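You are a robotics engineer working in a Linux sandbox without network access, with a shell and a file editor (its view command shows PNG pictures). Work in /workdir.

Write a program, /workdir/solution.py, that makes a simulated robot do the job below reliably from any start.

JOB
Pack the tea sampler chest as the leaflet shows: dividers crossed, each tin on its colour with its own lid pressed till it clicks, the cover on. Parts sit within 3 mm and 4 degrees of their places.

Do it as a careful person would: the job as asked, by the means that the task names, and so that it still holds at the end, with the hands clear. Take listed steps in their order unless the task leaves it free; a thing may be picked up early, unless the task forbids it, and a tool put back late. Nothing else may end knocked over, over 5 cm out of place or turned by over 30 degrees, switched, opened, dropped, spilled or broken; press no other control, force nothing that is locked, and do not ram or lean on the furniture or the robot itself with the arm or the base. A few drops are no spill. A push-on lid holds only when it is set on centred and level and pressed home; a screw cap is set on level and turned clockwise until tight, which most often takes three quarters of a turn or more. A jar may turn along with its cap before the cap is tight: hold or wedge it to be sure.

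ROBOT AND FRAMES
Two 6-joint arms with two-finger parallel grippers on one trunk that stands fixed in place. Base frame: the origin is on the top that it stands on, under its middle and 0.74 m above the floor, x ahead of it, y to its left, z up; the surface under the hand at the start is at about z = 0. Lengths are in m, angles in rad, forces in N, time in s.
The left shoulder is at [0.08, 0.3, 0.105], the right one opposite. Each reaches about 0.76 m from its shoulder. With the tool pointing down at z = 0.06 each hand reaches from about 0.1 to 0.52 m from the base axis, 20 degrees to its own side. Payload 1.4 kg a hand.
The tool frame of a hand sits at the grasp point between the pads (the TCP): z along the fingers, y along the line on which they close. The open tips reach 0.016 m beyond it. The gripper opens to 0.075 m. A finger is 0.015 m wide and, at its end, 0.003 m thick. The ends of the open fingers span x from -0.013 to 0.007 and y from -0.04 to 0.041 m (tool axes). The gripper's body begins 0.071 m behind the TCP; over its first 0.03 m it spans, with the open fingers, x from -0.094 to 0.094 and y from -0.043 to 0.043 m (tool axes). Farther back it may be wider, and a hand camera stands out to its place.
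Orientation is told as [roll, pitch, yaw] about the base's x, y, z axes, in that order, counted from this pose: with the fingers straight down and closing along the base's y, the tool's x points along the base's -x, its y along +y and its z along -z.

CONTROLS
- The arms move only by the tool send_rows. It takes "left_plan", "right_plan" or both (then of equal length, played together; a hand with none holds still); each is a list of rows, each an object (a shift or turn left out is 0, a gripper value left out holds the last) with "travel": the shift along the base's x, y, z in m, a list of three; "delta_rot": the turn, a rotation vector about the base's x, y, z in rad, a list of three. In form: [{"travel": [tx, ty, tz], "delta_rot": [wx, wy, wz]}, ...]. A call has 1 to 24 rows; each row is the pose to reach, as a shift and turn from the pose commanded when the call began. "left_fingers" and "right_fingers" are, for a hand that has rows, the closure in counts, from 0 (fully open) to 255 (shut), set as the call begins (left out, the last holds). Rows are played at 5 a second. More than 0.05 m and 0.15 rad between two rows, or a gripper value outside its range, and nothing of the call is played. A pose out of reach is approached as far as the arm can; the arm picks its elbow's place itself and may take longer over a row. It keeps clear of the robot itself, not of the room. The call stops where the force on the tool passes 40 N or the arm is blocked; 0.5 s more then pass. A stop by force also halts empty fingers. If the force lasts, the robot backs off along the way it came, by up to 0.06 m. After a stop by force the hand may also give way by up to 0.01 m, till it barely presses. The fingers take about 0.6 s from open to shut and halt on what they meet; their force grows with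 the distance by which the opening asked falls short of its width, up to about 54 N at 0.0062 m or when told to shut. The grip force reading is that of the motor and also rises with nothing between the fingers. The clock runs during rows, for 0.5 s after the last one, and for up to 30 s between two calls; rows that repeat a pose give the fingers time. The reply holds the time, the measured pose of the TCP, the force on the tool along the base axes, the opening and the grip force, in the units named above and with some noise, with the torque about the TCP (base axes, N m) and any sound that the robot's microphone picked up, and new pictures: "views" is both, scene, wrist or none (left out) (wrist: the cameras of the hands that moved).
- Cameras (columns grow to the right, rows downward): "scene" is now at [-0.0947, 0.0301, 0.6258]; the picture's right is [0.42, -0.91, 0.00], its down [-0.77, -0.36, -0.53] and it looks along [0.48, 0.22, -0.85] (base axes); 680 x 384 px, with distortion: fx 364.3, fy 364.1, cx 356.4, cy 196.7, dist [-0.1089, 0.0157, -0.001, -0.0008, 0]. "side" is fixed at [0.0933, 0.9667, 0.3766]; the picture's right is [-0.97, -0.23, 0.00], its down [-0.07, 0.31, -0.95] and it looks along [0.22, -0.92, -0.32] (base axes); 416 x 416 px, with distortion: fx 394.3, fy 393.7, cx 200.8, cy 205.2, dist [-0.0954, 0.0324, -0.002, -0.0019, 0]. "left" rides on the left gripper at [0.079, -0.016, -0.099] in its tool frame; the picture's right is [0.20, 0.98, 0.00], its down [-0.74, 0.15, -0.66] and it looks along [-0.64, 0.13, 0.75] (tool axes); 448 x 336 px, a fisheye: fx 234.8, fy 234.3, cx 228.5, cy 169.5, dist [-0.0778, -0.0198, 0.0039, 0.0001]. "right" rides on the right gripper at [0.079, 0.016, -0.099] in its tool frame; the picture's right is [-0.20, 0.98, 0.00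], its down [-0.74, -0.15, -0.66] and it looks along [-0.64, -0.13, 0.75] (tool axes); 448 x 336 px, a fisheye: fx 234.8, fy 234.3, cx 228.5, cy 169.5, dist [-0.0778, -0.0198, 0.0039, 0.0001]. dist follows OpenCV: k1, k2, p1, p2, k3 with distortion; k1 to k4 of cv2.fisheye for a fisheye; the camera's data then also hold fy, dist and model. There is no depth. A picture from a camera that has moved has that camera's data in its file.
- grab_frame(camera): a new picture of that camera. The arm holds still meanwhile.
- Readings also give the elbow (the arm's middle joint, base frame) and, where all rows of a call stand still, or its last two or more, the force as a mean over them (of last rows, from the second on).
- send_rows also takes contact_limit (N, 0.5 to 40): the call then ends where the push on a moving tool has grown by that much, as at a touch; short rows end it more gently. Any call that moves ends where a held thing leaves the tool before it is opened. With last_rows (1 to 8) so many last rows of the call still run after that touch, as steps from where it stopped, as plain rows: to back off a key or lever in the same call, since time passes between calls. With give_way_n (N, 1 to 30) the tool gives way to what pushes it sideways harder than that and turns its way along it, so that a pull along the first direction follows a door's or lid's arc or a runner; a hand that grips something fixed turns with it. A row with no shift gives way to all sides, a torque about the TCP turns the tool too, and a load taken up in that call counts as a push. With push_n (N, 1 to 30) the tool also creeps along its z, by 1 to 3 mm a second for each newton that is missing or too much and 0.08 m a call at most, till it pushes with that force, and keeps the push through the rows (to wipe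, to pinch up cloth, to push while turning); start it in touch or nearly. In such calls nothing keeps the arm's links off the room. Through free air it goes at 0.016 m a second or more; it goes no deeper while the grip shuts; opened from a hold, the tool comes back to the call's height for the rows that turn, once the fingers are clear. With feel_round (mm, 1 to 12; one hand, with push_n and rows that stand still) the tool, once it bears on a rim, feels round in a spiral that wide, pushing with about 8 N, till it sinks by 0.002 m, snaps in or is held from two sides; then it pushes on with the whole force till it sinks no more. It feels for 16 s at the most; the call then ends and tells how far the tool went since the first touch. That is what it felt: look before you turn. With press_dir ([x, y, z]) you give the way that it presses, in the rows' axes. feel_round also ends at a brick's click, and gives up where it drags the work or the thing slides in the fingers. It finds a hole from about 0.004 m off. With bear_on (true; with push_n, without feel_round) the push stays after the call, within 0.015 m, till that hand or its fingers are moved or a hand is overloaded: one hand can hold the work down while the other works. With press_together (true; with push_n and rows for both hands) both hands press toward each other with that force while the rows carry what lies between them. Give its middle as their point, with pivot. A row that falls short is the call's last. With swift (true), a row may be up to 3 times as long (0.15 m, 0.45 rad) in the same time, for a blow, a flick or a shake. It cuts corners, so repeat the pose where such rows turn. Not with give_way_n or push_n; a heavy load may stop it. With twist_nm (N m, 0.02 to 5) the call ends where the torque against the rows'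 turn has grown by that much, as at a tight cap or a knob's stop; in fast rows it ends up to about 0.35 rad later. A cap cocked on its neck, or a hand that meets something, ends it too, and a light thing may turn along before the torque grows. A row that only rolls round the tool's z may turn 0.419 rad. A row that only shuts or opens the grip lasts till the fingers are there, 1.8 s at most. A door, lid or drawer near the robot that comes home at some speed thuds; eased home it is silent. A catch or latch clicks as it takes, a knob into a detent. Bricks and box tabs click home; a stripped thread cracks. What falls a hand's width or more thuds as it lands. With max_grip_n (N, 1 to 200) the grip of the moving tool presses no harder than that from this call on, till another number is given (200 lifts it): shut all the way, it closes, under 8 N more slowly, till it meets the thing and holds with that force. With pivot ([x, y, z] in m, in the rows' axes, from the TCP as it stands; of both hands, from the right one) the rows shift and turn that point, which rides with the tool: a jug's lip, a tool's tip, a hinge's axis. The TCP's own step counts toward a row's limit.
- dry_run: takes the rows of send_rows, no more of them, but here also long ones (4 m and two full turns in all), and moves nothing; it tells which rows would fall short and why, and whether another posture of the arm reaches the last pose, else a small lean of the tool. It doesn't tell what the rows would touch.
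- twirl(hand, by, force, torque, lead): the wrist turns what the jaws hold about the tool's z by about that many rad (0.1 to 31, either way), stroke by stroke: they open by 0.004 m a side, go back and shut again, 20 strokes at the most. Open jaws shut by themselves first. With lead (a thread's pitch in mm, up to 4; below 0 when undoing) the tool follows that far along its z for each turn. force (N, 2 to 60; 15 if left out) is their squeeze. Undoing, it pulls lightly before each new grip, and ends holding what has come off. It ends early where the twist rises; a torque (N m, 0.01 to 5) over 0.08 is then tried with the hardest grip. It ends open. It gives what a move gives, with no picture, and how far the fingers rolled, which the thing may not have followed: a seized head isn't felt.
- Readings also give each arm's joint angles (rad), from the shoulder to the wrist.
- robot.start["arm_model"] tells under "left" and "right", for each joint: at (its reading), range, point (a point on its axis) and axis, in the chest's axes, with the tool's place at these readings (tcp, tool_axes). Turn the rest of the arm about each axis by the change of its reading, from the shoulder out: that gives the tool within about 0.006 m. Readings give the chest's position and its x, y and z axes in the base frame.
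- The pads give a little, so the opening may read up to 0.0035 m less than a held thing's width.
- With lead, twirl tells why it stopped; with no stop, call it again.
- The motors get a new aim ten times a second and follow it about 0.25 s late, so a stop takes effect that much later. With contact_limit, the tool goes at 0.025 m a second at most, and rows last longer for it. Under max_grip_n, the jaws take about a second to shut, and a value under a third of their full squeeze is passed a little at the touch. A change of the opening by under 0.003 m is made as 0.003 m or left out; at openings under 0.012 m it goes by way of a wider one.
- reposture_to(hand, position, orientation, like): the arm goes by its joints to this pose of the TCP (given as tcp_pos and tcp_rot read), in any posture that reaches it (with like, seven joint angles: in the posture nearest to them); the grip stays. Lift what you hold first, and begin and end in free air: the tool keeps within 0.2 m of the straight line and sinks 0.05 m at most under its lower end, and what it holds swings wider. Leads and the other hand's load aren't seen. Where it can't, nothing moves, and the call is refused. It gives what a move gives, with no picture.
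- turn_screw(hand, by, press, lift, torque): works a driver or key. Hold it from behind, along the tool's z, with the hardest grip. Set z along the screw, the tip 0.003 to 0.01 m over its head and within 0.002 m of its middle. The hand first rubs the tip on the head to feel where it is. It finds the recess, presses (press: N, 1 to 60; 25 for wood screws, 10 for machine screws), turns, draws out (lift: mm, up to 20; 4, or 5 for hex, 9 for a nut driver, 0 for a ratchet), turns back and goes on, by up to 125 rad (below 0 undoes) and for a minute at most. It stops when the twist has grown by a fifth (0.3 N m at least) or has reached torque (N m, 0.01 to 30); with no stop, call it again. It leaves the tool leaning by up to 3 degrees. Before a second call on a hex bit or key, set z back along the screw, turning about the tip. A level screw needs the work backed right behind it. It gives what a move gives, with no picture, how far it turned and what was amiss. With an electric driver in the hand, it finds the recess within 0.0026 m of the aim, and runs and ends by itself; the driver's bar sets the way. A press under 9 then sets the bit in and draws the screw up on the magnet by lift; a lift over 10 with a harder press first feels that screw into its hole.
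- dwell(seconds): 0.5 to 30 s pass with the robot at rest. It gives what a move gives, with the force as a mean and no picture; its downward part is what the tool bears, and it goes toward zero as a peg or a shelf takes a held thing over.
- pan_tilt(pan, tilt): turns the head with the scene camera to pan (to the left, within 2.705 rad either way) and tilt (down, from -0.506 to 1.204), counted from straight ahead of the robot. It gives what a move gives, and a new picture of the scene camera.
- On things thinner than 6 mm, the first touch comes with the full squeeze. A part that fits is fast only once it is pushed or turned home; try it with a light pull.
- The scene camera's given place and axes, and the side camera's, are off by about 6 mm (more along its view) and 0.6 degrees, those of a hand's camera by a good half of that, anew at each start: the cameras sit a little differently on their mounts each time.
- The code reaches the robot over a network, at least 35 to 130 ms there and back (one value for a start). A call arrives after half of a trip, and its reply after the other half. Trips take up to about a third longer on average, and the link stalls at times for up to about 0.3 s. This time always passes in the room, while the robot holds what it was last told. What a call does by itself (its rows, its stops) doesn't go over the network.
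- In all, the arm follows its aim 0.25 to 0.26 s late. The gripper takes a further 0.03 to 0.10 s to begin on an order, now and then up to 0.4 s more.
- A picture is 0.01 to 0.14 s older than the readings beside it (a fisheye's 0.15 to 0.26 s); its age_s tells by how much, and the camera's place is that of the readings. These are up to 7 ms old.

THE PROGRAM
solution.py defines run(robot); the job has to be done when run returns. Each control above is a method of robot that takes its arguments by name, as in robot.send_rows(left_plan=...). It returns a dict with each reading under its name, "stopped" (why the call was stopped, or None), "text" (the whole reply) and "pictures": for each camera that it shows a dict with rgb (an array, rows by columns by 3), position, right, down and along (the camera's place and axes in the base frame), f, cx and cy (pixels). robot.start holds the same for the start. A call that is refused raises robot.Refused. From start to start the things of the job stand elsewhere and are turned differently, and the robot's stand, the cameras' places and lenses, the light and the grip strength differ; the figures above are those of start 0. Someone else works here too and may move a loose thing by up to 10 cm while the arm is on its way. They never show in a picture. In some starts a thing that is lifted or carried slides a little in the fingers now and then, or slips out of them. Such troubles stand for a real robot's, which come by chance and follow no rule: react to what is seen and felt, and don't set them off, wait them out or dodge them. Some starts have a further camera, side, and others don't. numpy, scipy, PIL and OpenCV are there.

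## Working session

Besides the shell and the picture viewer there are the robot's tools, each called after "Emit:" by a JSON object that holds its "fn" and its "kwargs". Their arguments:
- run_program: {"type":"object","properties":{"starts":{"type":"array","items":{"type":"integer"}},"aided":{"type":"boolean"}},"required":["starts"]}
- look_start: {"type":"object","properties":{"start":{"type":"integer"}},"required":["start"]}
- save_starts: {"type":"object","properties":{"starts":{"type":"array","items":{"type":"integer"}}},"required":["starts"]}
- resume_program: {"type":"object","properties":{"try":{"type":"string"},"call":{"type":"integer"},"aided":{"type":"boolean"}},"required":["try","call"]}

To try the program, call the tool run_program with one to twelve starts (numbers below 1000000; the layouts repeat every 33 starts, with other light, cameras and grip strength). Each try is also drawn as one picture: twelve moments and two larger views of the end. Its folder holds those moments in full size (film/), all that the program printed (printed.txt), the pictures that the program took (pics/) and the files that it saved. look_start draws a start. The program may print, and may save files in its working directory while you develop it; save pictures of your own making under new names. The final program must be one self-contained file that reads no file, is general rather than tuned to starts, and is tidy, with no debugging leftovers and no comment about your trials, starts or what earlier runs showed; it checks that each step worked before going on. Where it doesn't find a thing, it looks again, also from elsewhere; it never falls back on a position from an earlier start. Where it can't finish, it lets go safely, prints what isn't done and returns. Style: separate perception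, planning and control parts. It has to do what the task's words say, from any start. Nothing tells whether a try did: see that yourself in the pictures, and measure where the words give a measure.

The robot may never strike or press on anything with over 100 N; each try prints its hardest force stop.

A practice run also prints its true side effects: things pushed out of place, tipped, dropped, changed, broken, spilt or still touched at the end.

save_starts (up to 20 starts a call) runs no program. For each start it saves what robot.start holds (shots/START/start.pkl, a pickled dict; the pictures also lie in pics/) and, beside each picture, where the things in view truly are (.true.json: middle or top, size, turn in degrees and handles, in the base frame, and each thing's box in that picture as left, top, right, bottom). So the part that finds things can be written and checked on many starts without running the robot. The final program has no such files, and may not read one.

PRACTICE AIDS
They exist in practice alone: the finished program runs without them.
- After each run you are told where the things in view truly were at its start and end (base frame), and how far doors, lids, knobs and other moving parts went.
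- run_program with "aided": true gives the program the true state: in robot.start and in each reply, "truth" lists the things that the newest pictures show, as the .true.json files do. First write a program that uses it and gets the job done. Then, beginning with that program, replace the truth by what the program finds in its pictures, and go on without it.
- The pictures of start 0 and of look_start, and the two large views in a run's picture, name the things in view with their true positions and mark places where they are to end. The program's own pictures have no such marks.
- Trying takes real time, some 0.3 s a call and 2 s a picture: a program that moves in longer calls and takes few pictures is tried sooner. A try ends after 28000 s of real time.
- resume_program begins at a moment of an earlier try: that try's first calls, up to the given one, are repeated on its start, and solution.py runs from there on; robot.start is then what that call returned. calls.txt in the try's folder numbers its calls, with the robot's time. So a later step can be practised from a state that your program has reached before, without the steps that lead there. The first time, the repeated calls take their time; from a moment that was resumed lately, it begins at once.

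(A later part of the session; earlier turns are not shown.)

```bash
cd /workdir && cat src/d_world.py
```

```text
# ======================================================================================
# Perception: the state of the robot and the things
# ======================================================================================

class Limb:
    """One arm as a chain of nodes. Each joint has an unknown zero, which the pictures correct,
    and those that bear no weight have some play, which trails the way that they last moved."""

    PLAY = np.array([2.9, 0, 0, 0, 1.5, 1.5]) * 1e-3

    def __init__(self, side, belief):
        self.side, self.belief, self.kinematics = side, belief, Kinematics(side)
        self.zeros, self.links, parent = [], [], None
        for offset, axis, solids in zip(self.kinematics.links, Kinematics.AXES, link_solids()):
            self.zeros.append(Body("zero", (), offset, parent))
            parent = Body("link", solids, None, self.zeros[-1])
            self.links.append(parent)
            belief.reset(self.zeros[-1], 0.025 * np.eye(6)[3 + axis])
        mount = camera_mount(side)
        self.foot = Body("foot", foot_solids(), shift(*self.kinematics.base))
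        self.tool = Body("palm", palm_solids(mount), self.kinematics.flange, parent)
        self.fingers = [Body("finger", finger_solids(sign), None, self.tool) for sign in (1, -1)]
        seat = Body("seat", (), shift(*mount[:3, 3]), self.tool)
        self.camera = Body("camera", (), rigid(mount[:3, :3]), seat)
        belief.reset(seat, loose(3, 3, 3, 0.35, 0.35, 0.35))
        self.read, self.command, self.slack, self.width = None, None, np.zeros(6), OPEN_WIDTH

    def follow(self, reading):
        """Takes over a reading; the farther the arm has moved, the less certain its zeros are."""
        self.read_pose = rigid(Rotation.from_euler("xyz", reading[self.side + "_tcp_rot"]).as_matrix(),
                               reading[self.side + "_tcp_pos"]) @ TOOL_DOWN
        joints, sign = reading[self.side + "_joint angles"], SIDES[self.side]
        angles = np.array([-sign * joints[0], joints[1], joints[3] - np.pi / 2, joints[4] - np.pi / 2,
                           sign * (joints[5] - np.pi / 2), sign * joints[6]])
        solved = self.kinematics.solve(self.read_pose)
        if solved is not None and np.abs(solved - angles).max() < 0.01:
            angles = solved
        if self.read is None:
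            self.read = self.command = angles
        slack = np.clip(self.slack - (angles - self.read), -self.PLAY, self.PLAY)
        doubts = 0.25 * np.abs(slack - self.slack) + min(0.004, 0.012 * norm(angles - self.read))
        self.read, self.slack, self.width = angles, slack, reading[self.side + "_width"]
        for zero, link, axis, angle, doubt in zip(self.zeros, self.links, Kinematics.AXES, angles + slack, doubts):
            link.pose = turn(axis, angle)
            self.belief.blur(zero, np.full(6, doubt))
        for finger, sign in zip(self.fingers, (1, -1)):
            finger.pose = shift(0, sign * self.width / 2)

    def offsets(self):
        return np.array([rotvec(zero.pose)[axis] for zero, axis in zip(self.zeros, Kinematics.AXES)])

    def angles(self):
        """The best estimate of the true joint angles."""
        return self.read + self.slack + self.offsets()

    def rests(self):
        return np.abs(self.angles() - REST[self.side]).max() < 0.1

    def bodies(self):
        return self.links[:4] + [self.tool] + self.fingers


@dataclass
class View:
    """A picture, the camera that took it, and how well each thing fitted."""
    picture: Picture
    camera: Body
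    fits: dict = field(default_factory=dict)

    def confirms(self, thing):
        return self.fits.get(thing, Fit()).accepted

    def doubts(self, thing):
        fit = self.fits.get(thing, Fit())
        return fit.expected >= 20 and not fit.accepted

    def refutes(self, thing):
        fit = self.fits.get(thing, Fit())
        return fit.expected >= 50 and fit.share < (0.35 if thing.parent is None else 0.2)


class World:
    """All that is believed about the robot and the things, and how pictures correct it."""

    def __init__(self, reading):
        self.belief = Belief()
        self.limbs = {side: Limb(side, self.belief) for side in SIDES}
        self.mast = Body("mast", mast_solids())
        self.head_camera = Body("head camera", (), None, Body("head"))
        self.belief.reset(self.head_camera, loose(6, 6, 10, 0.6, 0.6, 0.6))
        self.things = make_things()
        self.follow(reading)

    def follow(self, reading):
        for limb in self.limbs.values():
            limb.follow(reading)

    def known(self):
        return [thing for thing in self.things.values() if thing.known]

    def missing(self):
        return [thing for thing in self.things.values() if thing.parent is None and (thing.lost or not thing.known)]

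    def misses(self, things):
        return any(thing.lost or not thing.known for thing in things)

    def bodies(self):
        return self.known() + [self.mast] + [body for limb in self.limbs.values() for body in limb.bodies()]

    def held(self, side):
        return next((thing for thing in self.things.values() if thing.parent is self.limbs[side].tool), None)

    def load(self, thing):
        """The thing and all that rides on it."""
        return [other for other in self.things.values() if other.rides_on(thing)]

    def put(self, thing, parent, pose, spread):
        """Gives a thing a new parent and pose, with the uncertainty that its kind allows."""
        thing.parent, thing.pose, thing.known, thing.lost = parent, pose, True, False
        self.belief.reset(thing, spread * [1, 1, 1, 1, 1, thing.kind.period > 0])

    def grasp(self, thing, side, hold):
        """The fingers have closed on a thing, and have centred it between them."""
        tool = self.limbs[side].tool
        pose = inverse(tool.world()) @ thing.world()
        self.put(thing, tool, shift(y=-(pose @ hold)[1, 3]) @ pose, loose(1, 1, 0.7, 1, 1, 1))

    def allow_pivot(self, thing, degrees):
        """Allows that a held thing has turned between the pads."""
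        self.belief.blur(thing, loose(pitch=degrees), inverse(thing.pose) @ PAD)

    def release(self, thing, target):
        """A thing is let go at a target, on which it comes to rest level."""
        pose, support = inverse(target.world()) @ thing.world(), target.parent.parent
        if thing.kind is DIVIDER:
            pose, spread = np.eye(4), loose(2, 0.4, 0, 1, 0, 0.4) * (support.kind is BLOCK)
        elif thing.kind is LID and support is not None:
            pose, spread = np.eye(4), loose(0, 0, 0.7, 0.5, 0.5)
            self.unsettle(support, loose(1, 1))
        else:
            pose, spread = upright(*pose[:2, 3], 0, yaw_of(pose)), loose(1, 1, 0, 0, 0, 1)
        self.put(thing, support, target.parent.pose @ target.pose @ pose, spread)

    def click(self, lid):
        """A lid has clicked home, and hides the steel of its tin."""
        label, neck, _ = lid.parent.solids
        lid.clicked, label.top, neck.material = True, lid.solids[0].material, lid.solids[0].material

    def lose(self, thing):
        """A thing has left its support or the hand, and has to be found again."""
        thing.attach(None)
        thing.known = False
        self.belief.reset(thing)

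    def observe(self, name, shot):
        """Fits all that is known to a picture, the most telling things first."""
        view = View(Picture(shot), self.limbs[name].camera if name in SIDES else self.head_camera)
        bodies, eye = self.bodies(), view.picture.pose[:3, 3]
        if name not in SIDES:
            self.head_camera.parent.pose = view.picture.pose
            self.belief.blur(self.head_camera, loose(0.5, 0.5, 0.5, 0.05, 0.05, 0.05))
        elif self.held(name) is None and self.limbs[name].width > 0.02:
            fit_edges(view.picture, view.camera, bodies, self.limbs[name].fingers, self.belief)
        things = [thing for thing in self.known() if thing in self.belief.poses() and self._telling(thing, name)]
        things.sort(key=lambda thing: norm(thing.world()[:3, 3] - eye) / thing.size)
        for thing in things:
            self.unsettle(thing, loose(0.3, 0.3, 0.1, 0.1, 0.1, 0.15))
            view.fits[thing] = fit_edges(view.picture, view.camera, bodies, [thing], self.belief, thing.kind.plain)
        for thing in things:
            if view.doubts(thing):
                self.refit(view, thing, loose(3, 3, 2, 2, 2, 2))
            thing.lost = view.refutes(thing) or (thing.lost and not view.confirms(thing))
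        return view

    def _telling(self, thing, camera):
        """Whether a camera's pictures are fit to place a thing: a lid speaks for its tin, the head's
        camera is too far from small held things, and a hand's camera too near to the leaflet."""
        if any(other.kind is LID and other.parent is thing for other in self.known()):
            return False
        if camera in SIDES:
            return thing.kind is not LEAFLET
        return thing.kind is COVER or thing not in map(self.held, SIDES)

    def unsettle(self, thing, spread):
        """Allows that a thing has shifted by so much; a lid on a tin shifts with the tin."""
        on_tin = isinstance(thing.parent, Thing) and thing.parent.kind is TIN
        self.belief.blur(thing.parent if on_tin else thing, spread)

    def refit(self, view, thing, spread):
        """Fits a thing again that may have shifted by so much."""
        before = self.belief.covariance
        self.unsettle(thing, spread)
        view.fits[thing] = fit_edges(view.picture, view.camera, self.bodies(), [thing], self.belief)
        if not view.confirms(thing):
            self.belief.covariance = before
        return view.confirms(thing)

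    def search(self, view, things):
        """Looks all over a picture for things that stand on the table."""
        table = TableMap(view.picture, view.camera) if things else None
        for thing in things:
            parts = self.load(thing)
            others = [body for body in self.bodies() if body not in parts]
            pose = self._identify(view, table, thing, parts, others)
            if pose is not None:
                self.put(thing, None, pose, loose(10, 10, 0, 0, 0, 4))
                for part in parts:
                    part.lost = False
                    if not part.known:
                        self.put(part, part.parent, part.pose, loose(2, 0.4, 0, 1, 0, 0.4))
                view.fits[thing] = fit_edges(view.picture, view.camera, self.bodies(), parts, self.belief, 0.4)

    def _identify(self, view, table, thing, parts, others):
        """The candidate pose whose edges fit best, if any fits."""
        before, best, least = thing.pose, None, 0.0
        for score, pose in table.candidates(thing, parts, others)[:3]:
            for quarter in (0, 1) if thing.kind is COVER else (0,):
                thing.pose, trial = pose @ turn(2, quarter * np.pi / 2), Belief()
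                scale = max(1.0, thing.size / 0.12)
                trial.reset(thing, loose(5 * scale, 5 * scale, 0, 0, 0, 6 * (thing.kind.period > 0)))
                fit = fit_edges(view.picture, view.camera, others + parts, parts, trial, 0.45)
                middle = carry(thing.pose, [thing.middle])
                free = all(other.gap(middle)[0] > 0.015 for other in others if other in self.things.values())
                merit = (score + 0.5) * fit.share * min(1.0, fit.found / 50)
                self.note = getattr(self, 'note', []) + [(thing.name, score, fit, merit, thing.pose, free)]  # DEV
                if fit.accepted and free and merit > max(least, 0.55):
                    best, least = thing.pose, merit
        thing.pose = before
        return best
```

```bash
cd /workdir && cat src/e_planning.py src/f_control.py
```

```text
# ======================================================================================
# Planning: seats, holds and routes
# ======================================================================================

TRAVEL_HEIGHT = 0.085


class Setback(Exception):
    """A step did not work out."""


def stance(position, heading, tilt, roll=0.0):
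    """The tool's pose with its pads at a position and its fingers leaning toward a heading."""
    return upright(*position, heading) @ turn(0, roll) @ turn(1, -tilt) @ TOOL_DOWN @ inverse(PAD)


def packing_order(things):
    """The leaflet's steps: each thing with its seat."""
    chest = things["chest"]
    steps = [("dark divider", shift(z=FLOOR), chest), ("pale divider", upright(0, 0, FLOOR, np.pi / 2), chest)]
    steps += [(colour + " tin", shift(*np.array(SPOTS[colour]) * MM, FLOOR), chest) for colour in COLOURS]
    steps += [(colour + " lid", shift(z=LID_SEAT), things[colour + " tin"]) for colour in COLOURS]
    steps += [("cover", shift(z=LEDGE), chest)]
    return [(things[name], Body("seat", (), pose, parent)) for name, pose, parent in steps]


def open_width(thing):
    """The opening with which the fingers come down round a thing."""
    packed = thing.parent is not None and thing.kind is not DIVIDER
    return release_width(thing) if packed else min(thing.kind.grip_width + 22 * MM, OPEN_WIDTH)


def release_width(thing):
    return thing.kind.grip_width + 11 * MM


def carrying(thing, target, height):
    """The tool's pose that holds the thing in its hand at a height over a target."""
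    return raised(target.world() @ inverse(thing.pose), height)


def offset(thing, target):
    """How far a thing is from a target, along the base's axes."""
    return difference(thing.world(), target.world())


def straight(start, goal, step=0.02):
    """Poses along a straight line, without the start."""
    change = difference(goal, start)
    count = int(max(norm(change[:3]) / step, norm(change[3:]) / 0.1)) + 1
    return [displaced(start, change * (index + 1) / count) for index in range(count)]


@dataclass(order=True)
class Station:
    """The tool's pose in which a thing is taken or left, and how far it can rise from there."""
    cost: float = np.inf
    rise: float = 0.0
    turn: float = 0.0


@dataclass
class Plan:
    """Which arm takes a thing, and how: the hold is the tool's pose in the thing's frame."""
    cost: float = np.inf
    side: str = None
    hold: np.ndarray = None
    rise: float = 0.0


class Planner:
    """Chooses holds and routes that an arm reaches with room to spare while the other one rests."""

    TILTS = np.array([-20, -10, -5, 0, 5, 10, 20, 30, 40, 45, 50, 55]) * DEG
    # Where along a divider the pads may hold it, and what that costs.
    SLIDES = {-0.028: 0, -0.037: 0.8, -0.045: 1, -0.018: 2, -0.056: 4, 0.028: 1.5, 0.037: 2.5, 0.045: 3, 0.018: 3}
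    # Between which distances from its base an arm may swing from one place to another.
    RINGS = ((0, 1), (0.22, 0.46), (0.27, 0.36), (0.16, 0.19))
    # The hand takes on its new orientation during that swing, before it, or after it.
    TURNS = ((0, 1), (1, 1), (0, 0))
    LEAST_ROOM, LEAST_GAP, GOOD_GAP, GOOD_COST = 0.06, 1 * MM, 12 * MM, 9.0

    def __init__(self, world):
        self.world, self.failures, self.surroundings = world, [], {}
        for side, other in zip(SIDES, reversed(SIDES)):
            limb = world.limbs[other]
            frames = limb.kinematics.frames(REST[other])
            self.surroundings[side] = [*((body, body.pose) for body in (world.mast, limb.foot, world.limbs[side].foot)),
                                       *zip(limb.links[:4], frames),
                                       *((body, frames[-1]) for body in [limb.tool] + limb.fingers)]

    def avoid(self, side, pose):
        """Makes poses like this one, in which something went wrong, cost more; that arm's other poses there too."""
        self.failures.append((side, pose))

    def reluctance(self, side, pose):
        changes = [difference(pose, failed) for other, failed in self.failures if other == side]
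        return sum(1.2 + 4 * max(0, 1 - norm(change[3:]) / 0.6) for change in changes if norm(change[:3]) < 0.04)

    def room(self, side, pose):
        limb = self.world.limbs[side]
        angles = limb.kinematics.solve(pose)
        return limb.kinematics.room(None if angles is None else angles - limb.offsets())

    def gaps(self, side, pose, width, without=None, load=None):
        """For each obstacle, the room to spare round the hand at a pose and round its load."""
        limb = self.world.limbs[side]
        frames = limb.kinematics.frames(limb.kinematics.solve(pose))
        fine = [carry(pose @ shift(0, sign * width / 2), finger.points) for finger, sign in zip(limb.fingers, (1, -1))]
        if load is not None:
            fine.append(carry(pose @ load.pose, load.points))
        groups = [np.vstack(fine), carry(pose, limb.tool.points),
                  np.vstack([carry(frames[index], limb.links[index].points) for index in (2, 3)])]
        points, group = np.vstack(groups), np.repeat(np.arange(3), [len(members) for members in groups])
        margin = np.array([0, 8, 15])[group] * MM
        gaps = [(thing.gap(points) - margin).min() for thing in self.world.known()
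                if not thing.rides_on(without) and not thing.rides_on(load)]
        gaps += [body.gap(points, place).min() - 10 * MM for body, place in self.surroundings[side]]
        gaps += [limb.links[index].gap(points[group < 2], frames[index]).min() - 2 * MM for index in (0, 1)]
        return np.array(gaps + [(points[:, 2] - margin)[group > 0].min()])

    def tightness(self, gaps):
        return ((np.maximum(self.GOOD_GAP - gaps, 0) / (7 * MM)) ** 2).sum()

    def station(self, side, thing, pose, hold, width):
        """The best of the turns in which a thing looks the same at a pose, for this hold;
        less room is enough once the thing is in the hand."""
        least_room, least_gap = (0.03, -3 * MM) if self.world.held(side) else (self.LEAST_ROOM, self.LEAST_GAP)
        full_rise, options = max(TRAVEL_HEIGHT - pose[2, 3], thing.kind.entry + 0.02), []
        for angle in np.arange(0, 2 * np.pi - 0.01, thing.kind.period or 15 * DEG):
            low = pose @ turn(2, angle) @ hold
            room = self.room(side, low)
            for shortfall in (0, 0.015, 0.03) if room > least_room else ():
                least = min(room, self.room(side, raised(low, full_rise - shortfall)))
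                if least > least_room:
                    roll, spin = self.world.limbs[side].kinematics.solve(low)[4:]
                    cost = (max(0, 0.3 - least) / 0.2) ** 2 + shortfall / 0.015 + (spin / 2) ** 2 + (roll / 0.7) ** 2
                    options.append(Station(cost + self.reluctance(side, low), full_rise - shortfall, angle))
                    break
        best = Station()
        for option in sorted(options):
            if option.cost < best.cost:
                low = pose @ turn(2, option.turn) @ hold
                gaps = np.minimum(self.gaps(side, low, width, thing), self.gaps(side, raised(low, option.rise), width, thing))
                if gaps.min() > least_gap:
                    option.cost += self.tightness(gaps)
                    best = min(best, option)
        return best

    def holds(self, thing):
        """The ways to hold a thing, each with what it costs in itself."""
        headings = np.arange(0, np.pi - 0.01, 15 * DEG) if thing.kind is COVER else (0,)
        slides = self.SLIDES if thing.kind is DIVIDER else {0: 0}
        for tilt, heading, slide in itertools.product(self.TILTS, headings, slides):
            yield (slides[slide] + ((tilt - 15 * DEG) / (15 * DEG)) ** 2,
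                   stance((slide, 0, thing.kind.height - thing.kind.grip_depth), heading, tilt))

    def direct(self, thing, start, goal):
        """The best way for one arm to bring a thing from one pose to another."""
        best = Plan()
        for (cost, hold), side in itertools.product(sorted(self.holds(thing), key=lambda pair: pair[0]), SIDES):
            if cost < best.cost:
                taking = self.station(side, thing, start, hold, open_width(thing))
                if cost + taking.cost < best.cost:
                    total = cost + taking.cost + 0.3 * self.world.limbs[side].rests()
                    total += self.station(side, thing, goal, hold, release_width(thing)).cost
                    if total < best.cost:
                        best = Plan(total, side, turn(2, taking.turn) @ hold, taking.rise)
        return best

    def free_spots(self, thing):
        """Seats on the table between the arms where a thing can wait, the roomiest first."""
        grid = np.array(list(itertools.product(np.arange(0.14, 0.43, 0.02), np.arange(-0.24, 0.25, 0.02), [0.01])))
        others = [other for other in self.world.known() if not other.rides_on(thing)] + [self.world.mast]
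        reach = norm(thing.points[:, :2]).max()
        ring = np.array([[np.cos(angle), np.sin(angle), 0] for angle in np.arange(0, 2 * np.pi, 20 * DEG)])
        points = (grid[:, None] + np.vstack([ring * reach, ring * reach / 2])).reshape(-1, 3)
        spare = np.min([other.gap(points) for other in others], axis=0).reshape(len(grid), -1).min(1)
        merit = np.where(spare > 0.015, np.minimum(spare, 0.04) - 0.1 * norm(grid[:, :2] - [0.27, 0]), -np.inf)
        while np.isfinite(merit.max()):
            x, y, _ = grid[merit.argmax()]
            merit[norm(grid[:, :2] - [x, y]) < 0.05] = -np.inf
            yield Body("spot", (), upright(x, y, 0, yaw_of(thing.world())))

    def reachable(self, side, thing, seats):
        """The first seat at which an arm can leave the thing that it holds."""
        for seat in seats:
            if np.isfinite(self.station(side, thing, seat.world(), inverse(thing.pose), release_width(thing)).cost):
                return seat
        raise Setback("there is no place to leave it")

    def transfer(self, thing, seat):
        """How to take a thing, and where to bring it: to its seat, or to where the other arm gets it."""
        best, target = self.direct(thing, thing.world(), seat.world()), seat
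        cost = best.cost
        if cost > self.GOOD_COST and thing.kind is not DIVIDER:
            for spot in itertools.islice(self.free_spots(thing), 4):
                first = self.direct(thing, thing.world(), spot.world())
                second = self.direct(thing, spot.world(), seat.world()).cost if first.cost < cost else np.inf
                if first.cost + second + 3 < cost:
                    best, target, cost = first, spot, first.cost + second + 3
        return best, target

    def pressing(self, lid):
        """Which arm presses a lid, and how: with shut fingertips, best right under the wrist."""
        best, top = Plan(), carry(lid.world(), [0, 0, LID_HEIGHT + 3.5 * MM])
        for side, tilt in itertools.product(SIDES, np.arange(10, 51, 5) * DEG):
            x, y, _ = top - self.world.limbs[side].kinematics.base
            pose = stance(top, np.arctan2(y, x), tilt)
            cost = (tilt / (10 * DEG) - 1) ** 2 + 0.5 * self.world.limbs[side].rests() + self.reluctance(side, pose)
            if min(self.room(side, raised(pose, height)) for height in (-0.02, 0, 0.025)) > 0.12:
                gaps = self.gaps(side, pose, 0.0, lid.parent)
                if gaps.min() > self.LEAST_GAP and cost + 2 * self.tightness(gaps) < best.cost:
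                    best = Plan(cost + 2 * self.tightness(gaps), side, inverse(lid.world()) @ pose, 0.025)
        return best

    def route(self, side, goal, width):
        """Poses from where the tool is to a goal, round the arm's base and over all things."""
        limb = self.world.limbs[side]
        load, base = self.world.held(side), limb.kinematics.base

        def coordinates(pose):
            frame = pose @ PAD @ TOOL_DOWN
            x, y, z = frame[:3, 3] - base
            heading, roll, pitch = Rotation.from_matrix(frame[:3, :3]).as_euler("ZXY")
            return np.array([np.hypot(x, y), np.arctan2(y, x), z, wrap(heading - np.arctan2(y, x)), -pitch, roll])

        def pose_at(radius, swing, z, heading, tilt, roll):
            return stance(base + [radius * np.cos(swing), radius * np.sin(swing), z], swing + heading, tilt, roll)

        ends = [coordinates(limb.tool.world()), coordinates(goal)]
        level = TRAVEL_HEIGHT + (load.kind.height - load.kind.grip_depth if load else 0.005)
        needed = min(self.GOOD_GAP, *(self.gaps(side, pose_at(*end), width, load=load).min() - MM for end in ends))
        best, best_gap = None, min(0, needed)
        for turns, (near, far), extra in itertools.product(self.TURNS, self.RINGS, (0, 0.025, 0.05, -0.015)):
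            vias = [np.r_[np.clip(end[0], near, far), end[1], max(end[2], level + extra), ends[which][3:]]
                    for end, which in zip(ends, turns)]
            corners, poses = [ends[0], *vias, ends[1]], []
            for a, b in zip(corners, corners[1:]):
                change = (b - a) * [1, max(a[0], b[0]), 1, 1, 1, 1]
                count = int(max(norm(change[:3]) / 0.03, (norm(change[3:]) + abs(b - a)[1]) / 0.11) + 0.9)
                poses += [pose_at(*(a + (b - a) * (index + 1) / count)) for index in range(count)]
            poses.append(goal)
            if min(self.room(side, pose) for pose in poses) > 0.02:
                gap = min(self.gaps(side, pose, width, load=load).min() for pose in poses)
                if gap >= needed:
                    return poses
                if gap > best_gap:
                    best, best_gap = poses, gap
        return best


# ======================================================================================
# Control: moving the arms
# ======================================================================================

class Arm:
    """Moves one arm to true poses, allowing for the friction and the play in its joints."""

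    LAG = np.array([5, 11, 8, 7, 6.5, 6]) * 1e-3
    STILL = np.array([1.3, 1, 1, 1, 4, 4]) * 1e-3
    LEARNING = np.array([0.15, 0.4, 0.4, 0.4, 0.25, 0.25])
    STIFFNESS = np.array([70.0, 70.0, 70.0, 8.0, 8.0, 8.0])

    def __init__(self, robot, world, side):
        self.robot, self.world, self.side, self.limb = robot, world, side, world.limbs[side]
        self.kinematics, self.sag, self.heard = self.limb.kinematics, np.zeros(6), ""

    def pose(self):
        return self.limb.tool.world()

    def relaxed(self):
        """The last command, but with the joints that bear no weight in the middle of their play."""
        return np.where(Limb.PLAY > 0, self.limb.read + self.limb.slack + self.sag, self.limb.command)

    def rows(self, commands):
        origin, rows, last = self.kinematics.forward(self.limb.command), [], np.zeros(3)
        for command in commands:
            travel, twist = np.split(difference(self.kinematics.forward(command), origin), 2)
            last = min((twist, twist - 2 * np.pi * unit(twist)), key=lambda option: norm(option - last))
            rows.append({"travel": travel.tolist(), "delta_rot": last.tolist()})
        return {self.side + "_plan": rows}

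    def send(self, commands, **options):
        """Plays joint commands as rows, with more rows in between where a step is too long for one."""
        steps = []
        for start, end in zip([self.limb.command, *commands], commands):
            change = difference(self.kinematics.forward(end), self.kinematics.forward(start))
            count = int(max(norm(change[:3]) / 0.045, norm(change[3:]) / 0.135)) + 1
            steps += [*np.linspace(start, end, count + 1)[1:]]
        for first in range(0, len(steps), 24):
            part = steps[first:first + 24]
            try:
                reply = self.robot.send_rows(**self.rows(part), **options)
            except self.robot.Refused as refusal:
                raise Setback(f"a move was refused: {refusal}") from refusal
            self.limb.command, self.heard = part[-1], self.heard + str(reply.get("heard", ""))
            self.world.follow(reply)
            if reply["stopped"]:
                self.limb.command = self.limb.read
                raise Setback(reply["stopped"])
        return reply

    def commands(self, poses):
        """Joint commands that lead the tool through poses, and the way that each joint moves last."""
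        angles, way, commands = self.limb.angles(), np.zeros(6), [self.relaxed()]
        for pose in poses:
            target = self.kinematics.solve(pose)
            if target is None:
                raise Setback(f"a pose is out of the {self.side} arm's reach")
            moves = np.abs(target - angles) > self.STILL
            way, angles = np.where(moves, np.sign(target - angles), way), np.where(moves, target, angles)
            ahead = target - self.limb.offsets() + self.sag + way * (self.LAG + Limb.PLAY)
            commands.append(np.where(moves, ahead, commands[-1]))
        return commands[1:], way

    def allows(self, commands):
        """Whether the robot would carry out these commands in full."""
        reply = self.robot.dry_run(**self.rows(commands[::-1 - len(commands) // 24][::-1]))
        say('      dry', reply['text'][:150]) if self.side + " hand would fall short" in reply else None  # DEV
        return self.side + " hand would fall short" not in reply

    def reaches(self, poses):
        return self.allows(self.commands(poses)[0])

    def follow(self, poses, free=True, **options):
        """Moves through poses; in free air it learns how far the joints sag."""
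        commands, way = self.commands(poses)
        reply = self.send(commands + commands[-1:] * (1 + (len(commands) > 4)), **options)
        if free:
            surprise = self.limb.command - self.limb.read - way * self.LAG - self.sag
            if np.abs(surprise).max() < 0.03:
                self.sag += self.LEARNING * np.abs(way) * np.clip(surprise, -0.01, 0.01)
            else:
                say('      resync', surprise / MM)  # DEV
                self.limb.command = self.limb.command - surprise
            if np.abs(surprise).max() > 0.06:
                raise Setback(f"the {self.side} arm fell short")
        return reply

    def line(self, goal, step=0.02, **options):
        return self.follow(straight(self.pose(), goal, step), **options)

    def eased(self, goal, point):
        """The goal, turned about a point of the tool so that the last two joints may stay as they are."""
        angles, target = self.limb.angles(), self.kinematics.solve(goal)
        if target is None:
            return goal
        target[4:] = np.where(np.abs(target - angles) < 0.008, angles, target)[4:]
        pose = self.kinematics.forward(target)
        return shift(*(carry(goal, point) - carry(pose, point))) @ pose

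    def home(self, goal, point, tolerance, free=True):
        """Comes down on a goal again and again, until a point of the tool is close enough to it."""
        for attempt in range(12):
            miss = carry(goal, point) - carry(self.pose(), point)
            say('    home', attempt, miss / MM)  # DEV
            if norm(miss * [1, 1, 0.3]) < tolerance * (1 + 0.1 * attempt):
                return
            low = self.eased(goal, point)
            above = raised(low, 4 * MM)
            self.follow(straight(self.pose(), above) + straight(above, low, 2.1 * MM), free)

    def wait(self, rows=1, **options):
        return self.send([self.relaxed()] * rows, **options)

    def fingers(self, width):
        """The option that sets the opening."""
        return {self.side + "_fingers": int(round(255 * (1 - width / OPEN_WIDTH)))}

    def grips(self, thing):
        return abs(self.limb.width + MM - thing.kind.grip_width) < min(2.5 * MM, thing.kind.grip_width / 2)

    def bearing(self, point, force):
        """The command that bends each joint's spring so far that a point of the tool bears straight down."""
        lever, load = self.pose()[:3, :3] @ point, np.array([0, 0, -force])
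        torques = self.kinematics.jacobian(self.limb.angles()).T @ np.r_[load, np.cross(lever, load)]
        return self.limb.read + self.sag + torques / self.STIFFNESS

    def push(self, point, force):
        """Bears down with a point of the tool; returns the force that is read."""
        target = self.bearing(point, force)
        count = int(np.abs(target - self.limb.command).max() / 0.04) + 2
        return self.send([*np.linspace(self.limb.command, target, count)[1:], target])[self.side + "_ft_force"][2]
```

```bash
cd /workdir && cat src/g_task.py; cat tools/devlog.py tools/build.py tools/ed.py tools/resume.py
```

```text
# ======================================================================================
# Control: the job
# ======================================================================================

HEAD_AT_WORK = (0.1, 0.98)
# Places to look from: an arm, its angles, and the head's pan and tilt.
LOOKOUTS = [("right", REST["right"], HEAD_AT_WORK),
            ("right", (0.6, -0.3, 0.25, -0.45, 0, 0), (-0.45, 1.1)),
            ("left", (-0.3, -0.5, 0.5, -0.3, 0, 1.7), (0.6, 1.1)),
            ("right", (0.0, -0.5, 0.5, -0.3, 0, -1.7), (-0.8, 1.1)),
            ("right", (0.8, -0.4, 0.4, -0.3, 0, 1.3), (0.0, 1.2)),
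            ("left", (-0.8, -0.4, 0.4, -0.3, 0, -1.3), (0.3, 0.8))]
NUDGES = np.array([(0, 0), (0, 0), (1.5, 0), (-1.5, 0), (0, 1), (0, -1)]) * MM
FINE, FAIR, TRIES = 2.0 * MM, 2.6 * MM, 10


class Packer:
    """Does the leaflet's steps one by one, and checks each of them in the pictures."""

    def __init__(self, robot):
        self.robot, self.world = robot, World(robot.start)
        self.planner = Planner(self.world)
        self.arms = {side: Arm(robot, self.world, side) for side in SIDES}
        self.steps = packing_order(self.world.things)
        self.origins, self.aim = {}, None
        self.tolerance = {thing: FINE if thing.kind is TIN else FAIR for thing, _ in self.steps}
        self.head = None

    # ---- Looking ----

    def see(self, reply, cameras):
        """Takes in a reply's pictures; returns the view of the last one."""
        for camera in cameras:
            view = self.world.observe(camera, reply["pictures"][camera])
            self.world.search(view, self.world.missing())
        return view

    def look(self, arm, scene=False):
        return self.see(arm.wait(views="both" if scene else "wrist"), ["scene"] * scene + [arm.side])

    def aim_head(self, direction):
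        reply = self.robot.pan_tilt(pan=direction[0], tilt=direction[1])
        self.head = direction
        self.world.follow(reply)
        self.see(reply, ["scene"])

    def survey(self, wanted):
        """Looks from one place after another until the wanted things are found."""
        for side, angles, direction in LOOKOUTS:
            arm = self.arms[side]
            with contextlib.suppress(Setback):
                self.travel(self.use(side), arm.kinematics.forward(angles), None if self.world.held(side) else OPEN_WIDTH)
            self.aim_head(direction)
            if self.world.misses(wanted) and angles[5]:
                self.look(arm)
            say('  survey', [thing.name for thing in self.world.missing()])  # DEV
            if not self.world.misses(wanted):
                break
        if self.head != HEAD_AT_WORK:
            self.aim_head(HEAD_AT_WORK)

    # ---- Moving ----

    def travel(self, arm, goal, width=None):
        route = self.planner.route(arm.side, goal, max(arm.limb.width, width or 0))
        if route is None or not arm.reaches(route):
            raise Setback(f"the {arm.side} arm has no free way")
        arm.follow(route, **({} if width is None else arm.fingers(width)))

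    def rest(self, arm):
        if not arm.limb.rests():
            self.travel(arm, arm.kinematics.forward(REST[arm.side]))

    def use(self, side):
        """The arm on one side, once the other one is out of its way."""
        for other in SIDES.keys() - {side}:
            self.rest(self.arms[other])
        return self.arms[side]

    def rise(self, arm):
        """Lifts the hand straight up, clear of the things; a second move makes up for what the first one lacks."""
        load = self.world.held(arm.side)
        for _ in range(2):
            lowest = carry(arm.pose(), PAD[:3, 3])[2] if load is None else load.world()[2, 3]
            heights = [height for height in np.arange(TRAVEL_HEIGHT - lowest, 0.005, -0.015)
                       if self.planner.room(arm.side, raised(arm.pose(), height)) > 0.02]
            if heights:
                arm.line(raised(arm.pose(), heights[0]), 0.012, free=heights[0] > 0.02)

    # ---- Taking and putting ----

    def take(self, arm, thing, plan):
        """Picks a thing up; returns False if it is no longer where the plan expected it."""
        goal = thing.world() @ plan.hold
        self.aim = arm.side, goal
        self.travel(arm, raised(goal, plan.rise), open_width(thing))
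        for scene, height, step in ((True, thing.kind.grip_depth + 0.012, 0.02), (False, MM, 0.008)):
            self.look(arm, scene)
            before, goal = goal, thing.world() @ plan.hold
            if (thing.lost or norm(difference(goal, before)[:3]) > 0.015 or self.planner.room(arm.side, goal) < 0.02
                    or self.planner.gaps(arm.side, goal, arm.limb.width, thing).min() < -MM):
                self.rise(arm)
                return False
            descent = straight(arm.pose(), raised(goal, height), step)
            if scene and not arm.reaches(descent + [raised(goal, -2 * MM)]):
                raise Setback(f"the {arm.side} arm cannot get down to it")
            arm.follow(descent, free=scene)
        if self.look(arm).refutes(thing) or norm(difference(thing.world() @ plan.hold, arm.pose())[:3]) > 8 * MM:
            raise Setback("the fingers did not get round it")
        arm.home(thing.world() @ plan.hold, PAD[:3, 3], 1.4 * MM)
        say('  grip miss', difference(thing.world() @ plan.hold, arm.pose()) / [MM, MM, MM, DEG, DEG, DEG])  # DEV
        arm.wait(4, **arm.fingers(0))
        if not arm.grips(thing):
            arm.wait(3, **arm.fingers(open_width(thing)))
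            raise Setback("the fingers did not close on it")
        self.origins[thing] = Body("origin", (), thing.pose, thing.parent)
        self.world.grasp(thing, arm.side, plan.hold)
        arm.line(raised(arm.pose(), plan.rise), 0.012, free=False)
        self.check_load(arm, thing, pivot=3)
        return True

    def check_load(self, arm, thing, scene=False, pivot=0):
        """Sees how the thing lies in the fingers, between which it may have turned by some degrees."""
        self.world.allow_pivot(thing, pivot)
        view = self.look(arm, scene or thing.kind is COVER)
        if not view.confirms(thing):
            self.world.refit(view, thing, loose(6, 6, 6, 4, 8, 4))
        if arm.limb.width < 0.3 * thing.kind.grip_width:
            raise Setback("it is not in the hand")

    def put(self, arm, thing, seat):
        """Brings the held thing to a seat and lets it go there."""
        target, arm.heard = self.bring(arm, thing, seat), ""
        if seat.parent is not None and not any(self.insert(arm, thing, target, nudge) for nudge in NUDGES):
            raise Setback("it does not go in")
        if seat.parent is None or thing.kind is TIN:
            self.set_down(arm, thing, target, 0.7 * MM if seat.parent else 4 * MM)
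        say('  down', offset(thing, target) / [MM, MM, MM, DEG, DEG, DEG])  # DEV
        arm.wait()
        self.world.release(thing, target)
        if thing.kind is LID and thing.parent is not None and "snap" in arm.heard:
            self.world.click(thing)
        arm.wait(3, **arm.fingers(release_width(thing)))
        arm.line(raised(arm.pose(), thing.kind.grip_depth + 0.025), 0.01, free=False)
        self.look(arm, scene=thing.kind is COVER)
        say('  left', offset(thing, target) / [MM, MM, MM, DEG, DEG, DEG], thing.lost)  # DEV

    def bring(self, arm, thing, seat):
        """Carries the held thing over a seat, and follows the seat if that has been moved."""
        base = [other for other in self.world.things.values() if other.parent is None and seat.rides_on(other)]
        for _ in range(4):
            if self.world.misses(base):
                self.survey(base)
            station = self.planner.station(arm.side, thing, seat.world(), inverse(thing.pose), release_width(thing))
            if np.isinf(station.cost) or self.world.misses(base):
                break
            target = Body("target", (), turn(2, station.turn), seat)
            self.aim = arm.side, carrying(thing, target, 0)
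            self.travel(self.use(arm.side), carrying(thing, target, station.rise))
            self.check_load(arm, thing, scene=True, pivot=3)
            if norm(offset(thing, target)[:2]) < 0.025 and not self.world.misses(base):
                if arm.reaches(straight(arm.pose(), carrying(thing, target, 0))):
                    return target
                self.planner.avoid(*self.aim)
        raise Setback("it cannot be brought to its seat")

    def insert(self, arm, thing, target, nudge):
        """Aims the held thing just over its seat and lowers it; returns False if it snags."""
        kind, aim = thing.kind, Body("aim", (), shift(*nudge), target)
        arm.line(carrying(thing, aim, kind.entry + 9 * MM))
        self.check_load(arm, thing)
        for attempt in range(4):
            arm.home(carrying(thing, aim, kind.entry + 3 * MM), thing.pose[:3, 3], kind.play)
            before = offset(thing, aim)
            self.check_load(arm, thing)
            say('  aim', before[:3] / MM, offset(thing, aim) / [MM, MM, MM, DEG, DEG, DEG])  # DEV
            if norm(offset(thing, aim)[:2]) < kind.play * (1.4 + 0.3 * attempt):
                break
        for height in (kind.entry - 8 * MM, 4 * MM if kind is TIN else -3 * MM):
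            arm.line(raised(arm.pose(), height - offset(thing, aim)[2]), 4 * MM, free=False)
            say('  lower', round(height / MM), offset(thing, aim) / [MM, MM, MM, DEG, DEG, DEG])  # DEV
            if offset(thing, aim)[2] > max(height, -MM) + 4 * MM:
                arm.line(raised(arm.pose(), kind.entry + 9 * MM - offset(thing, aim)[2]), 8 * MM, free=False)
                self.check_load(arm, thing, scene=True, pivot=6)
                return False
        return True

    def set_down(self, arm, thing, target, tolerance):
        """Lowers the held thing on to a flat seat, anew until a picture shows it on the spot."""
        if offset(thing, target)[2] > 0.01:
            arm.line(carrying(thing, target, 8 * MM))
            self.check_load(arm, thing)
        for attempt in range(4):
            arm.home(carrying(thing, target, 0), thing.pose[:3, 3], tolerance, free=False)
            before = offset(thing, target)
            self.check_load(arm, thing)
            say('  set', before[:3] / MM, offset(thing, target) / [MM, MM, MM, DEG, DEG, DEG])  # DEV
            if norm(offset(thing, target)[:2]) < tolerance * (1.3 + 0.2 * attempt):
                break

    def press(self, lid):
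        """Presses a lid that lies on its tin, harder and harder, until it clicks."""
        plan, tips = self.planner.pressing(lid), np.array([1.5, 0, 15.5]) * MM
        if plan.side is None:
            raise Setback(f"no arm can press the {lid.name}")
        arm, self.aim = self.use(plan.side), (plan.side, lid.world() @ plan.hold)
        self.travel(arm, raised(lid.world() @ plan.hold, plan.rise), 0.0)
        if self.look(arm).refutes(lid):
            raise Setback(f"the {lid.name} is not to be seen on its tin")
        arm.heard = ""
        arm.home(raised(lid.world() @ plan.hold, 4 * MM), tips, 1.0 * MM)
        arm.line(raised(lid.world() @ plan.hold, -2 * MM), 2.1 * MM, free=False)
        for asked in range(8, 57, 4):
            if not arm.allows([arm.bearing(tips, asked)]) or arm.push(tips, asked) > 33 or "snap" in arm.heard:
                break
            say('  push', asked, LOG['calls'][-1][2][arm.side + '_ft_force'], carry(inverse(lid.world()) @ arm.pose(), tips) / MM)  # DEV
        if "snap" in arm.heard:
            self.world.click(lid)
        arm.push(tips, 0.0)
        arm.line(raised(arm.pose(), plan.rise), 0.01, free=False)
        self.world.unsettle(lid, loose(1, 1))
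        self.look(arm)
        say('  pressed', lid.clicked, offset(lid.parent, dict(self.steps)[lid.parent])[:3] / MM, lid.pose[:3, 3] / MM)  # DEV
        if not lid.clicked:
            raise Setback("it did not click")

    # ---- The job ----

    def seated(self, thing, seat):
        return thing.parent is seat.parent and not thing.lost and norm(offset(thing, seat)[:3]) < self.tolerance[thing]

    def undone(self):
        """The steps that are left; a lid that lies on its tin is pressed before all else."""
        steps = [(thing, seat) for thing, seat in self.steps
                 if not self.seated(thing, seat) or (thing.kind is LID and not thing.clicked)]
        return sorted(steps, key=lambda step: not self.seated(*step))

    def do_step(self, thing, seat):
        self.aim = None
        needed = [other for other in self.world.things.values() if thing.rides_on(other) or seat.rides_on(other)]
        if self.world.misses(needed):
            self.survey(needed)
            if thing.lost and thing.parent is not None:
                self.world.lose(thing)
            if self.world.misses(needed):
                raise Setback("it is not to be found")
        elif self.seated(thing, seat):
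            self.press(thing)
        else:
            plan, target = self.planner.transfer(thing, seat)
            if plan.side is None:
                raise Setback("no arm can move it")
            say(thing.name, plan.side, round(180 - lean_of(plan.hold) / DEG), round(plan.cost, 1), target.name)  # DEV
            arm = self.use(plan.side)
            if self.take(arm, thing, plan):
                self.put(arm, thing, target)

    def dropped(self, thing):
        """A thing has left the hand: it is sought in its seat if it was right over that, else on the table."""
        for seat in (dict(self.steps)[thing], self.origins[thing]):
            if seat.parent is not None and norm(offset(thing, seat)[:2]) < 0.008:
                self.world.release(thing, Body("target", (), None, seat))
                thing.lost = True
                return
        self.world.lose(thing)

    def free_hand(self, arm):
        """Lifts a hand clear and sets what it holds aside, or back where it came from."""
        thing = self.world.held(arm.side)
        if thing is not None and arm.limb.width < 0.3 * thing.kind.grip_width:
            self.dropped(thing)
        self.rise(arm)
        thing = self.world.held(arm.side)
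        if thing is not None:
            spots = [] if thing.kind is DIVIDER else list(self.planner.free_spots(thing))
            self.put(arm, thing, self.planner.reachable(arm.side, thing, spots + [self.origins[thing]]))

    def let_go(self, arm):
        """The last resort: lowers what a hand holds on to whatever lies under it, and opens."""
        thing, lowest = self.world.held(arm.side), arm.pose()
        while (carry(lowest @ thing.pose, thing.points)[:, 2].min() > MM and self.planner.room(arm.side, lowest) > 0.03
               and self.planner.gaps(arm.side, lowest, arm.limb.width, load=thing).min() > 0):
            lowest = raised(lowest, -MM)
        with contextlib.suppress(Setback):
            arm.line(lowest, 0.008, free=False)
        self.world.lose(thing)
        with contextlib.suppress(Setback):
            arm.wait(3, **arm.fingers(release_width(thing)))
            self.rise(arm)

    def note(self, subject, setback):
        """Reports a setback, and keeps later plans from the pose that it came in."""
        print(f"{subject}: {setback}.")
        say('SETBACK', subject, setback)  # DEV
        if self.aim is not None:
            self.planner.avoid(*self.aim)
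        self.aim = None

    def recover(self):
        for arm in self.arms.values():
            for _ in range(3):
                try:
                    self.free_hand(arm)
                    break
                except Setback as setback:
                    self.note(f"Freeing the {arm.side} hand", setback)
            if self.world.held(arm.side):
                self.let_go(arm)

    def run(self):
        self.see(self.robot.start, ["scene"])
        self.survey(self.world.things.values())
        tries = dict.fromkeys(self.world.things.values(), 0)
        while self.undone():
            thing, seat = self.undone()[0]
            tries[thing] += 1
            if tries[thing] > TRIES:
                break
            try:
                self.do_step(thing, seat)
            except Setback as setback:
                self.note(f"The {thing.name}", setback)
                self.recover()
            if self.seated(thing, seat) or tries[thing] > 3:
                self.tolerance[thing] = FAIR
        for arm in self.arms.values():
            with contextlib.suppress(Setback):
                self.rest(arm)
        for thing, _ in self.undone():
            print(f"Not done: the {thing.name}.")


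def run(robot):
    Packer(robot).run()
import pickle, time, traceback
np.set_printoptions(precision=1, suppress=True, linewidth=170)
LOG = {'looks': [], 'calls': [], 'lines': []}
def say(*a):
    s = ' '.join(str(x) for x in a); LOG['lines'].append('[%d/%d] ' % (len(LOG['calls']), len(LOG['looks'])) + s)
def nodes_of(W):
    N = dict(W.things); N['hc'] = W.head_camera; N['head'] = W.head_camera.parent
    for h, l in W.limbs.items():
        for i in range(6): N[f'{h}z{i}'] = l.zeros[i]; N[f'{h}l{i}'] = l.links[i]
        N[h + 'tool'] = l.tool; N[h + 'seat'] = l.camera.parent; N[h + 'f0'], N[h + 'f1'] = l.fingers
    return N
def snapshot(W):
    N = nodes_of(W); name = {id(v): k for k, v in N.items()}
    return dict(nodes={k: (v.pose.copy(), name.get(id(v.parent)), {a: b for a, b in vars(v).items() if isinstance(b, (bool, int))}) for k, v in N.items()},
                co=[(name[id(n)], int(a)) for n, a in W.belief.coordinates], cov=W.belief.covariance.copy(),
                limbs={h: (l.read, l.slack, l.width, l.command) for h, l in W.limbs.items()})
def restore(W, S):
    N = nodes_of(W)
    for k, (p, par, flags) in S['nodes'].items():
        N[k].pose = p; N[k].parent = N[par] if par else None; vars(N[k]).update(flags)
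    for t in W.things.values():
        if t.clicked and t.parent is not None: W.click(t)
    W.belief.coordinates = [(N[n], a) for n, a in S['co']]; W.belief.covariance = S['cov']
    for h, l in W.limbs.items(): l.read, l.slack, l.width, l.command = (S["limbs"][h] + (S["limbs"][h][0],))[:4]
    return W
class Recorder:
    def __init__(s, robot): s.robot = robot; s.start = robot.start; s.Refused = robot.Refused; LOG['start'] = robot.start
    def __getattr__(s, name):
        def call(**kw):
            r = getattr(s.robot, name)(**kw); LOG['calls'].append((name, kw, r))
            extra = [l for l in r['text'].split('\n') if l and not l.startswith(('left_', 'right_', 'chest ', 'head pan', 't:', 'truth')) and 'joints allow' not in l]
            if extra and name != 'dry_run': say('      TEXT', ' | '.join(extra)[:400])
            return r
        return call
def short(n): return ''.join(w[0] for w in n.split()) if ' ' in n else n[:3]
TN = {'sampler chest': 'chest', 'chest cover': 'cover', 'divider block': 'block'}
def true_name(n): return TN.get(n, n.replace(' tea tin', ' tin').replace(' tin lid', ' lid'))
def compare(W, name):
    r = LOG['calls'][-1][2] if LOG['calls'] else LOG['start']
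    T = {true_name(t['name']): t for t in r.get('truth', [])} if isinstance(r.get('truth'), list) else {true_name(t['name']): t for t in (r.get('truth') or {}).get('things', [])}
    if not T or name == 'scene' and len(r['pictures']) > 1: return
    LOG.setdefault('T', {}).update(T)
    def err(n):
        t = W.things[n]; mid = {DIVIDER: .0165, TIN: .029, LID: .0075, COVER: .0345, CHEST: .021, BLOCK: .01}[t.kind]
        return (carry(t.world(), [0, 0, mid]) - LOG['T'][n]['centre']) / MM
    if 'chest' not in LOG['T'] or not W.things['chest'].known: return
    out = []
    for n in T:
        t = W.things.get(n)
        if t is None or not t.known or t.kind is LEAFLET: continue
        e = err(n) - err('chest') * (n != 'chest')
        if t.parent in [l.tool for l in W.limbs.values()] or norm(e) > 9 or T[n].get('tilt', 0) > 2:
            out.append('%s %s yaw %.0f tilt %.0f/%s' % (short(n), e, wrap(yaw_of(t.world()) - T[n]['yaw'] * DEG, t.kind.period) / DEG if t.kind.period else 0, lean_of(t.world()) / DEG, T[n].get('tilt')))
    if out: say('      truth', ' | '.join(out))
def hook():
    plain = World.observe
    def observe(W, name, shot, *a, **k):
        before = snapshot(W); v = plain(W, name, shot, *a, **k)
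        LOG['looks'].append((name, shot, before, len(LOG['calls']), snapshot(W)))
        say('      look', name, ' '.join('%s%s%d/%d' % (short(t.name), '=' if f.accepted else '!', f.found, f.expected) for t, f in v.fits.items() if f.expected))
        compare(W, name)
        return v
    World.observe = observe
    return plain
_run = run
def run(robot):
    plain = hook(); t0 = time.process_time()
    try: _run(Recorder(robot))
    except Exception: say(traceback.format_exc()); print(traceback.format_exc()[-600:])
    World.observe = plain; verdict(robot)
    open('notes.txt', 'w').write('\n'.join(LOG['lines']) + '\n'); pickle.dump(LOG, open('log.pkl', 'wb'))
    print('calls', len(LOG['calls']), 'looks', len(LOG['looks']), 'cpu %.0f' % (time.process_time() - t0), 't', LOG['calls'][-1][2].get('t'))
def verdict(robot):
    r = robot.grab_frame(camera='scene'); tr = r.get('truth'); tr = tr if isinstance(tr, list) else (tr or {}).get('things', [])
    T = {true_name(t['name']): t for t in tr}
    if 'chest' not in T: return
    C = upright(*T['chest']['centre'][:2], 0, T['chest']['yaw'] * DEG); out = []
    for c in COLOURS:
        t = T.get(c + ' lid') or T.get(c + ' tin')
        if t: out.append('%s %.1f' % (c[0], norm(carry(inverse(C), t['centre'])[:2] / MM - SPOTS[c])))
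    print('tins off', *out)
import glob,sys,re
def source(dev=True):
    s=''.join(open(f).read() for f in sorted(glob.glob('/workdir/src/[a-y]_*.py')))
    if not dev: s=''.join(l for l in s.splitlines(True) if '# DEV' not in l)
    return s.rstrip()+'\n'+('\n\n'+open('/workdir/tools/devlog.py').read() if dev else '')
if __name__=='__main__':
    mode=sys.argv[1] if len(sys.argv)>1 else 'dev'
    if mode=='final': open('/workdir/solution.py','w').write(source(False))
    else: open('/workdir/solution.py','w').write(source()+''.join('\n\n'+open(f).read() for f in sys.argv[1:]))
def sub(f,a,b):
    f='/workdir/src/'+{'a':'a_geometry','b':'b_models','c':'c_vision','d':'d_world','e':'e_planning','f':'f_control','g':'g_task'}[f]+'.py'
    s=open(f).read(); assert s.count(a)==1,(f,a,s.count(a)); open(f,'w').write(s.replace(a,b))
def cut(f,a,b,new):
    f='/workdir/src/'+{'a':'a_geometry','b':'b_models','c':'c_vision','d':'d_world','e':'e_planning','f':'f_control','g':'g_task'}[f]+'.py'
    s=open(f).read(); assert s.count(a)==1,(f,a,s.count(a)); i=s.index(a); j=s.index(b,i+len(a)) if b else len(s); open(f,'w').write(s[:i]+new+s[j:])
def resumed(robot, run, look):
    import glob
    L = pickle.load(open(glob.glob('/workdir/runs/%s*' % run)[0] + '/log.pkl', 'rb'))
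    P = Packer(robot); restore(P.world, L['looks'][look - 1][4]); P.world.follow(robot.start)
    return P
```

```bash
cd /workdir && ls runs | tail -15 && cat tmp/d1.py && cat tools/look.py && grep -h "tins off" runs/023*/printed.txt
```

```text
022_start32
022_start4
022_start8
023_start33
023_start41
023_start42
023_start43
023_start44
023_start47
023_start50
023_start51
023_start55
023_start61
023_start64
023_start65
import sys; sys.path[:0]=['/workdir/tools']
from look import *
L=load(sys.argv[1]); col=sys.argv[2]; a=int(sys.argv[3]); b=int(sys.argv[4])
T={}
def tr(r):
    t=r.get('truth',[]); t=t if isinstance(t,list) else t.get('things',[])
    return {true_name(x['name']):x for x in t}
T.update(tr(L['start'])); ci=0
for k,(name,shot,before,call,after) in enumerate(L['looks'],1):
    while ci<call: T.update(tr(L['calls'][ci][2])); ci+=1
    if not a<=k<=b: continue
    p,par,fl=after['nodes'][col+' tin']; lp,lpar,lfl=after['nodes'][col+' lid']
    if par!='chest': continue
    c=T['chest']; C=upright(*c['centre'][:2],0,c['yaw']*DEG)
    t=carry(inverse(C),T[col+' tin']['centre'])[:2]/MM-SPOTS[col]
    idx=[i for i,(n,ax) in enumerate(after['co']) if n==col+' tin']
    print(k,name[:2],'est',p[:2,3]/MM-SPOTS[col],'true',t,'sd',np.sqrt(np.diag(after['cov'])[idx])/MM,fl['lost'],lpar,lp[:3,3]/MM if lpar==col+' tin' else '', '%.1f'%(lean_of(lp)/DEG))
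import sys; sys.path[:0]=['/workdir/tools','/workdir/tmp']
from dv import *
def load(run):
    d=glob.glob(f'/workdir/runs/{run}*')[0];L=pickle.load(open(d+'/log.pkl','rb'));return L
def redo(L,k):
    name,shot,before,call,after=L['looks'][k-1];W=restore(World(L['start']),before);return W,W.observe(name,shot)
if __name__=='__main__':
    L=load(sys.argv[1]);ims=[];S=float(os.environ.get('S',1.5));box=eval(os.environ.get('BOX','None'))
    for k in map(int,sys.argv[2:]):
        W,v=redo(L,k);ims.append(draw(v.picture,[] if os.environ.get('RAW') else list(v.fits.values()),S,box if v.picture.fisheye else eval(os.environ.get('SBOX','(140,0,588,336)'))))
        print(k,' '.join('%s%s%d/%d'%(short(t.name),'=' if f.accepted else '!',f.found,f.expected) for t,f in v.fits.items() if f.expected))
    mont(ims,'/workdir/tmp/m.png',int(os.environ.get('C',3)),labels=sys.argv[2:])
tins off r 0.8 y 0.5 g 1.8 b 1.3
tins off r 408.9 y 279.8 g 238.7 b 188.2
tins off r 0.4 y 0.5 g 1.2 b 0.6
tins off r 0.5 y 1.4 g 1.7 b 0.5
tins off r 355.7 y 363.8 g 198.6 b 178.8
tins off r 2.5 y 0.4 g 0.4 b 0.5
tins off r 1.1 y 0.9 g 0.3 b 1.5
tins off r 0.2 y 0.7 g 1.1 b 0.2
tins off r 0.4 y 0.5 g 1.3 b 1.9
tins off r 0.6 y 1.1 g 0.5 b 0.6
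tins off r 2.1 y 0.9 g 1.4 b 0.7
tins off r 0.7 y 1.1 g 0.5 b 0.4
```

```bash
cd /workdir && grep -l "slip\|left the\|has left" runs/*/notes.txt | head -20; grep -h -i "slip" runs/*/notes.txt | cut -c1-260 | head -20
```

```text
runs/019_start3/notes.txt
runs/019_start7/notes.txt
runs/020_start12/notes.txt
runs/023_start44/notes.txt
```

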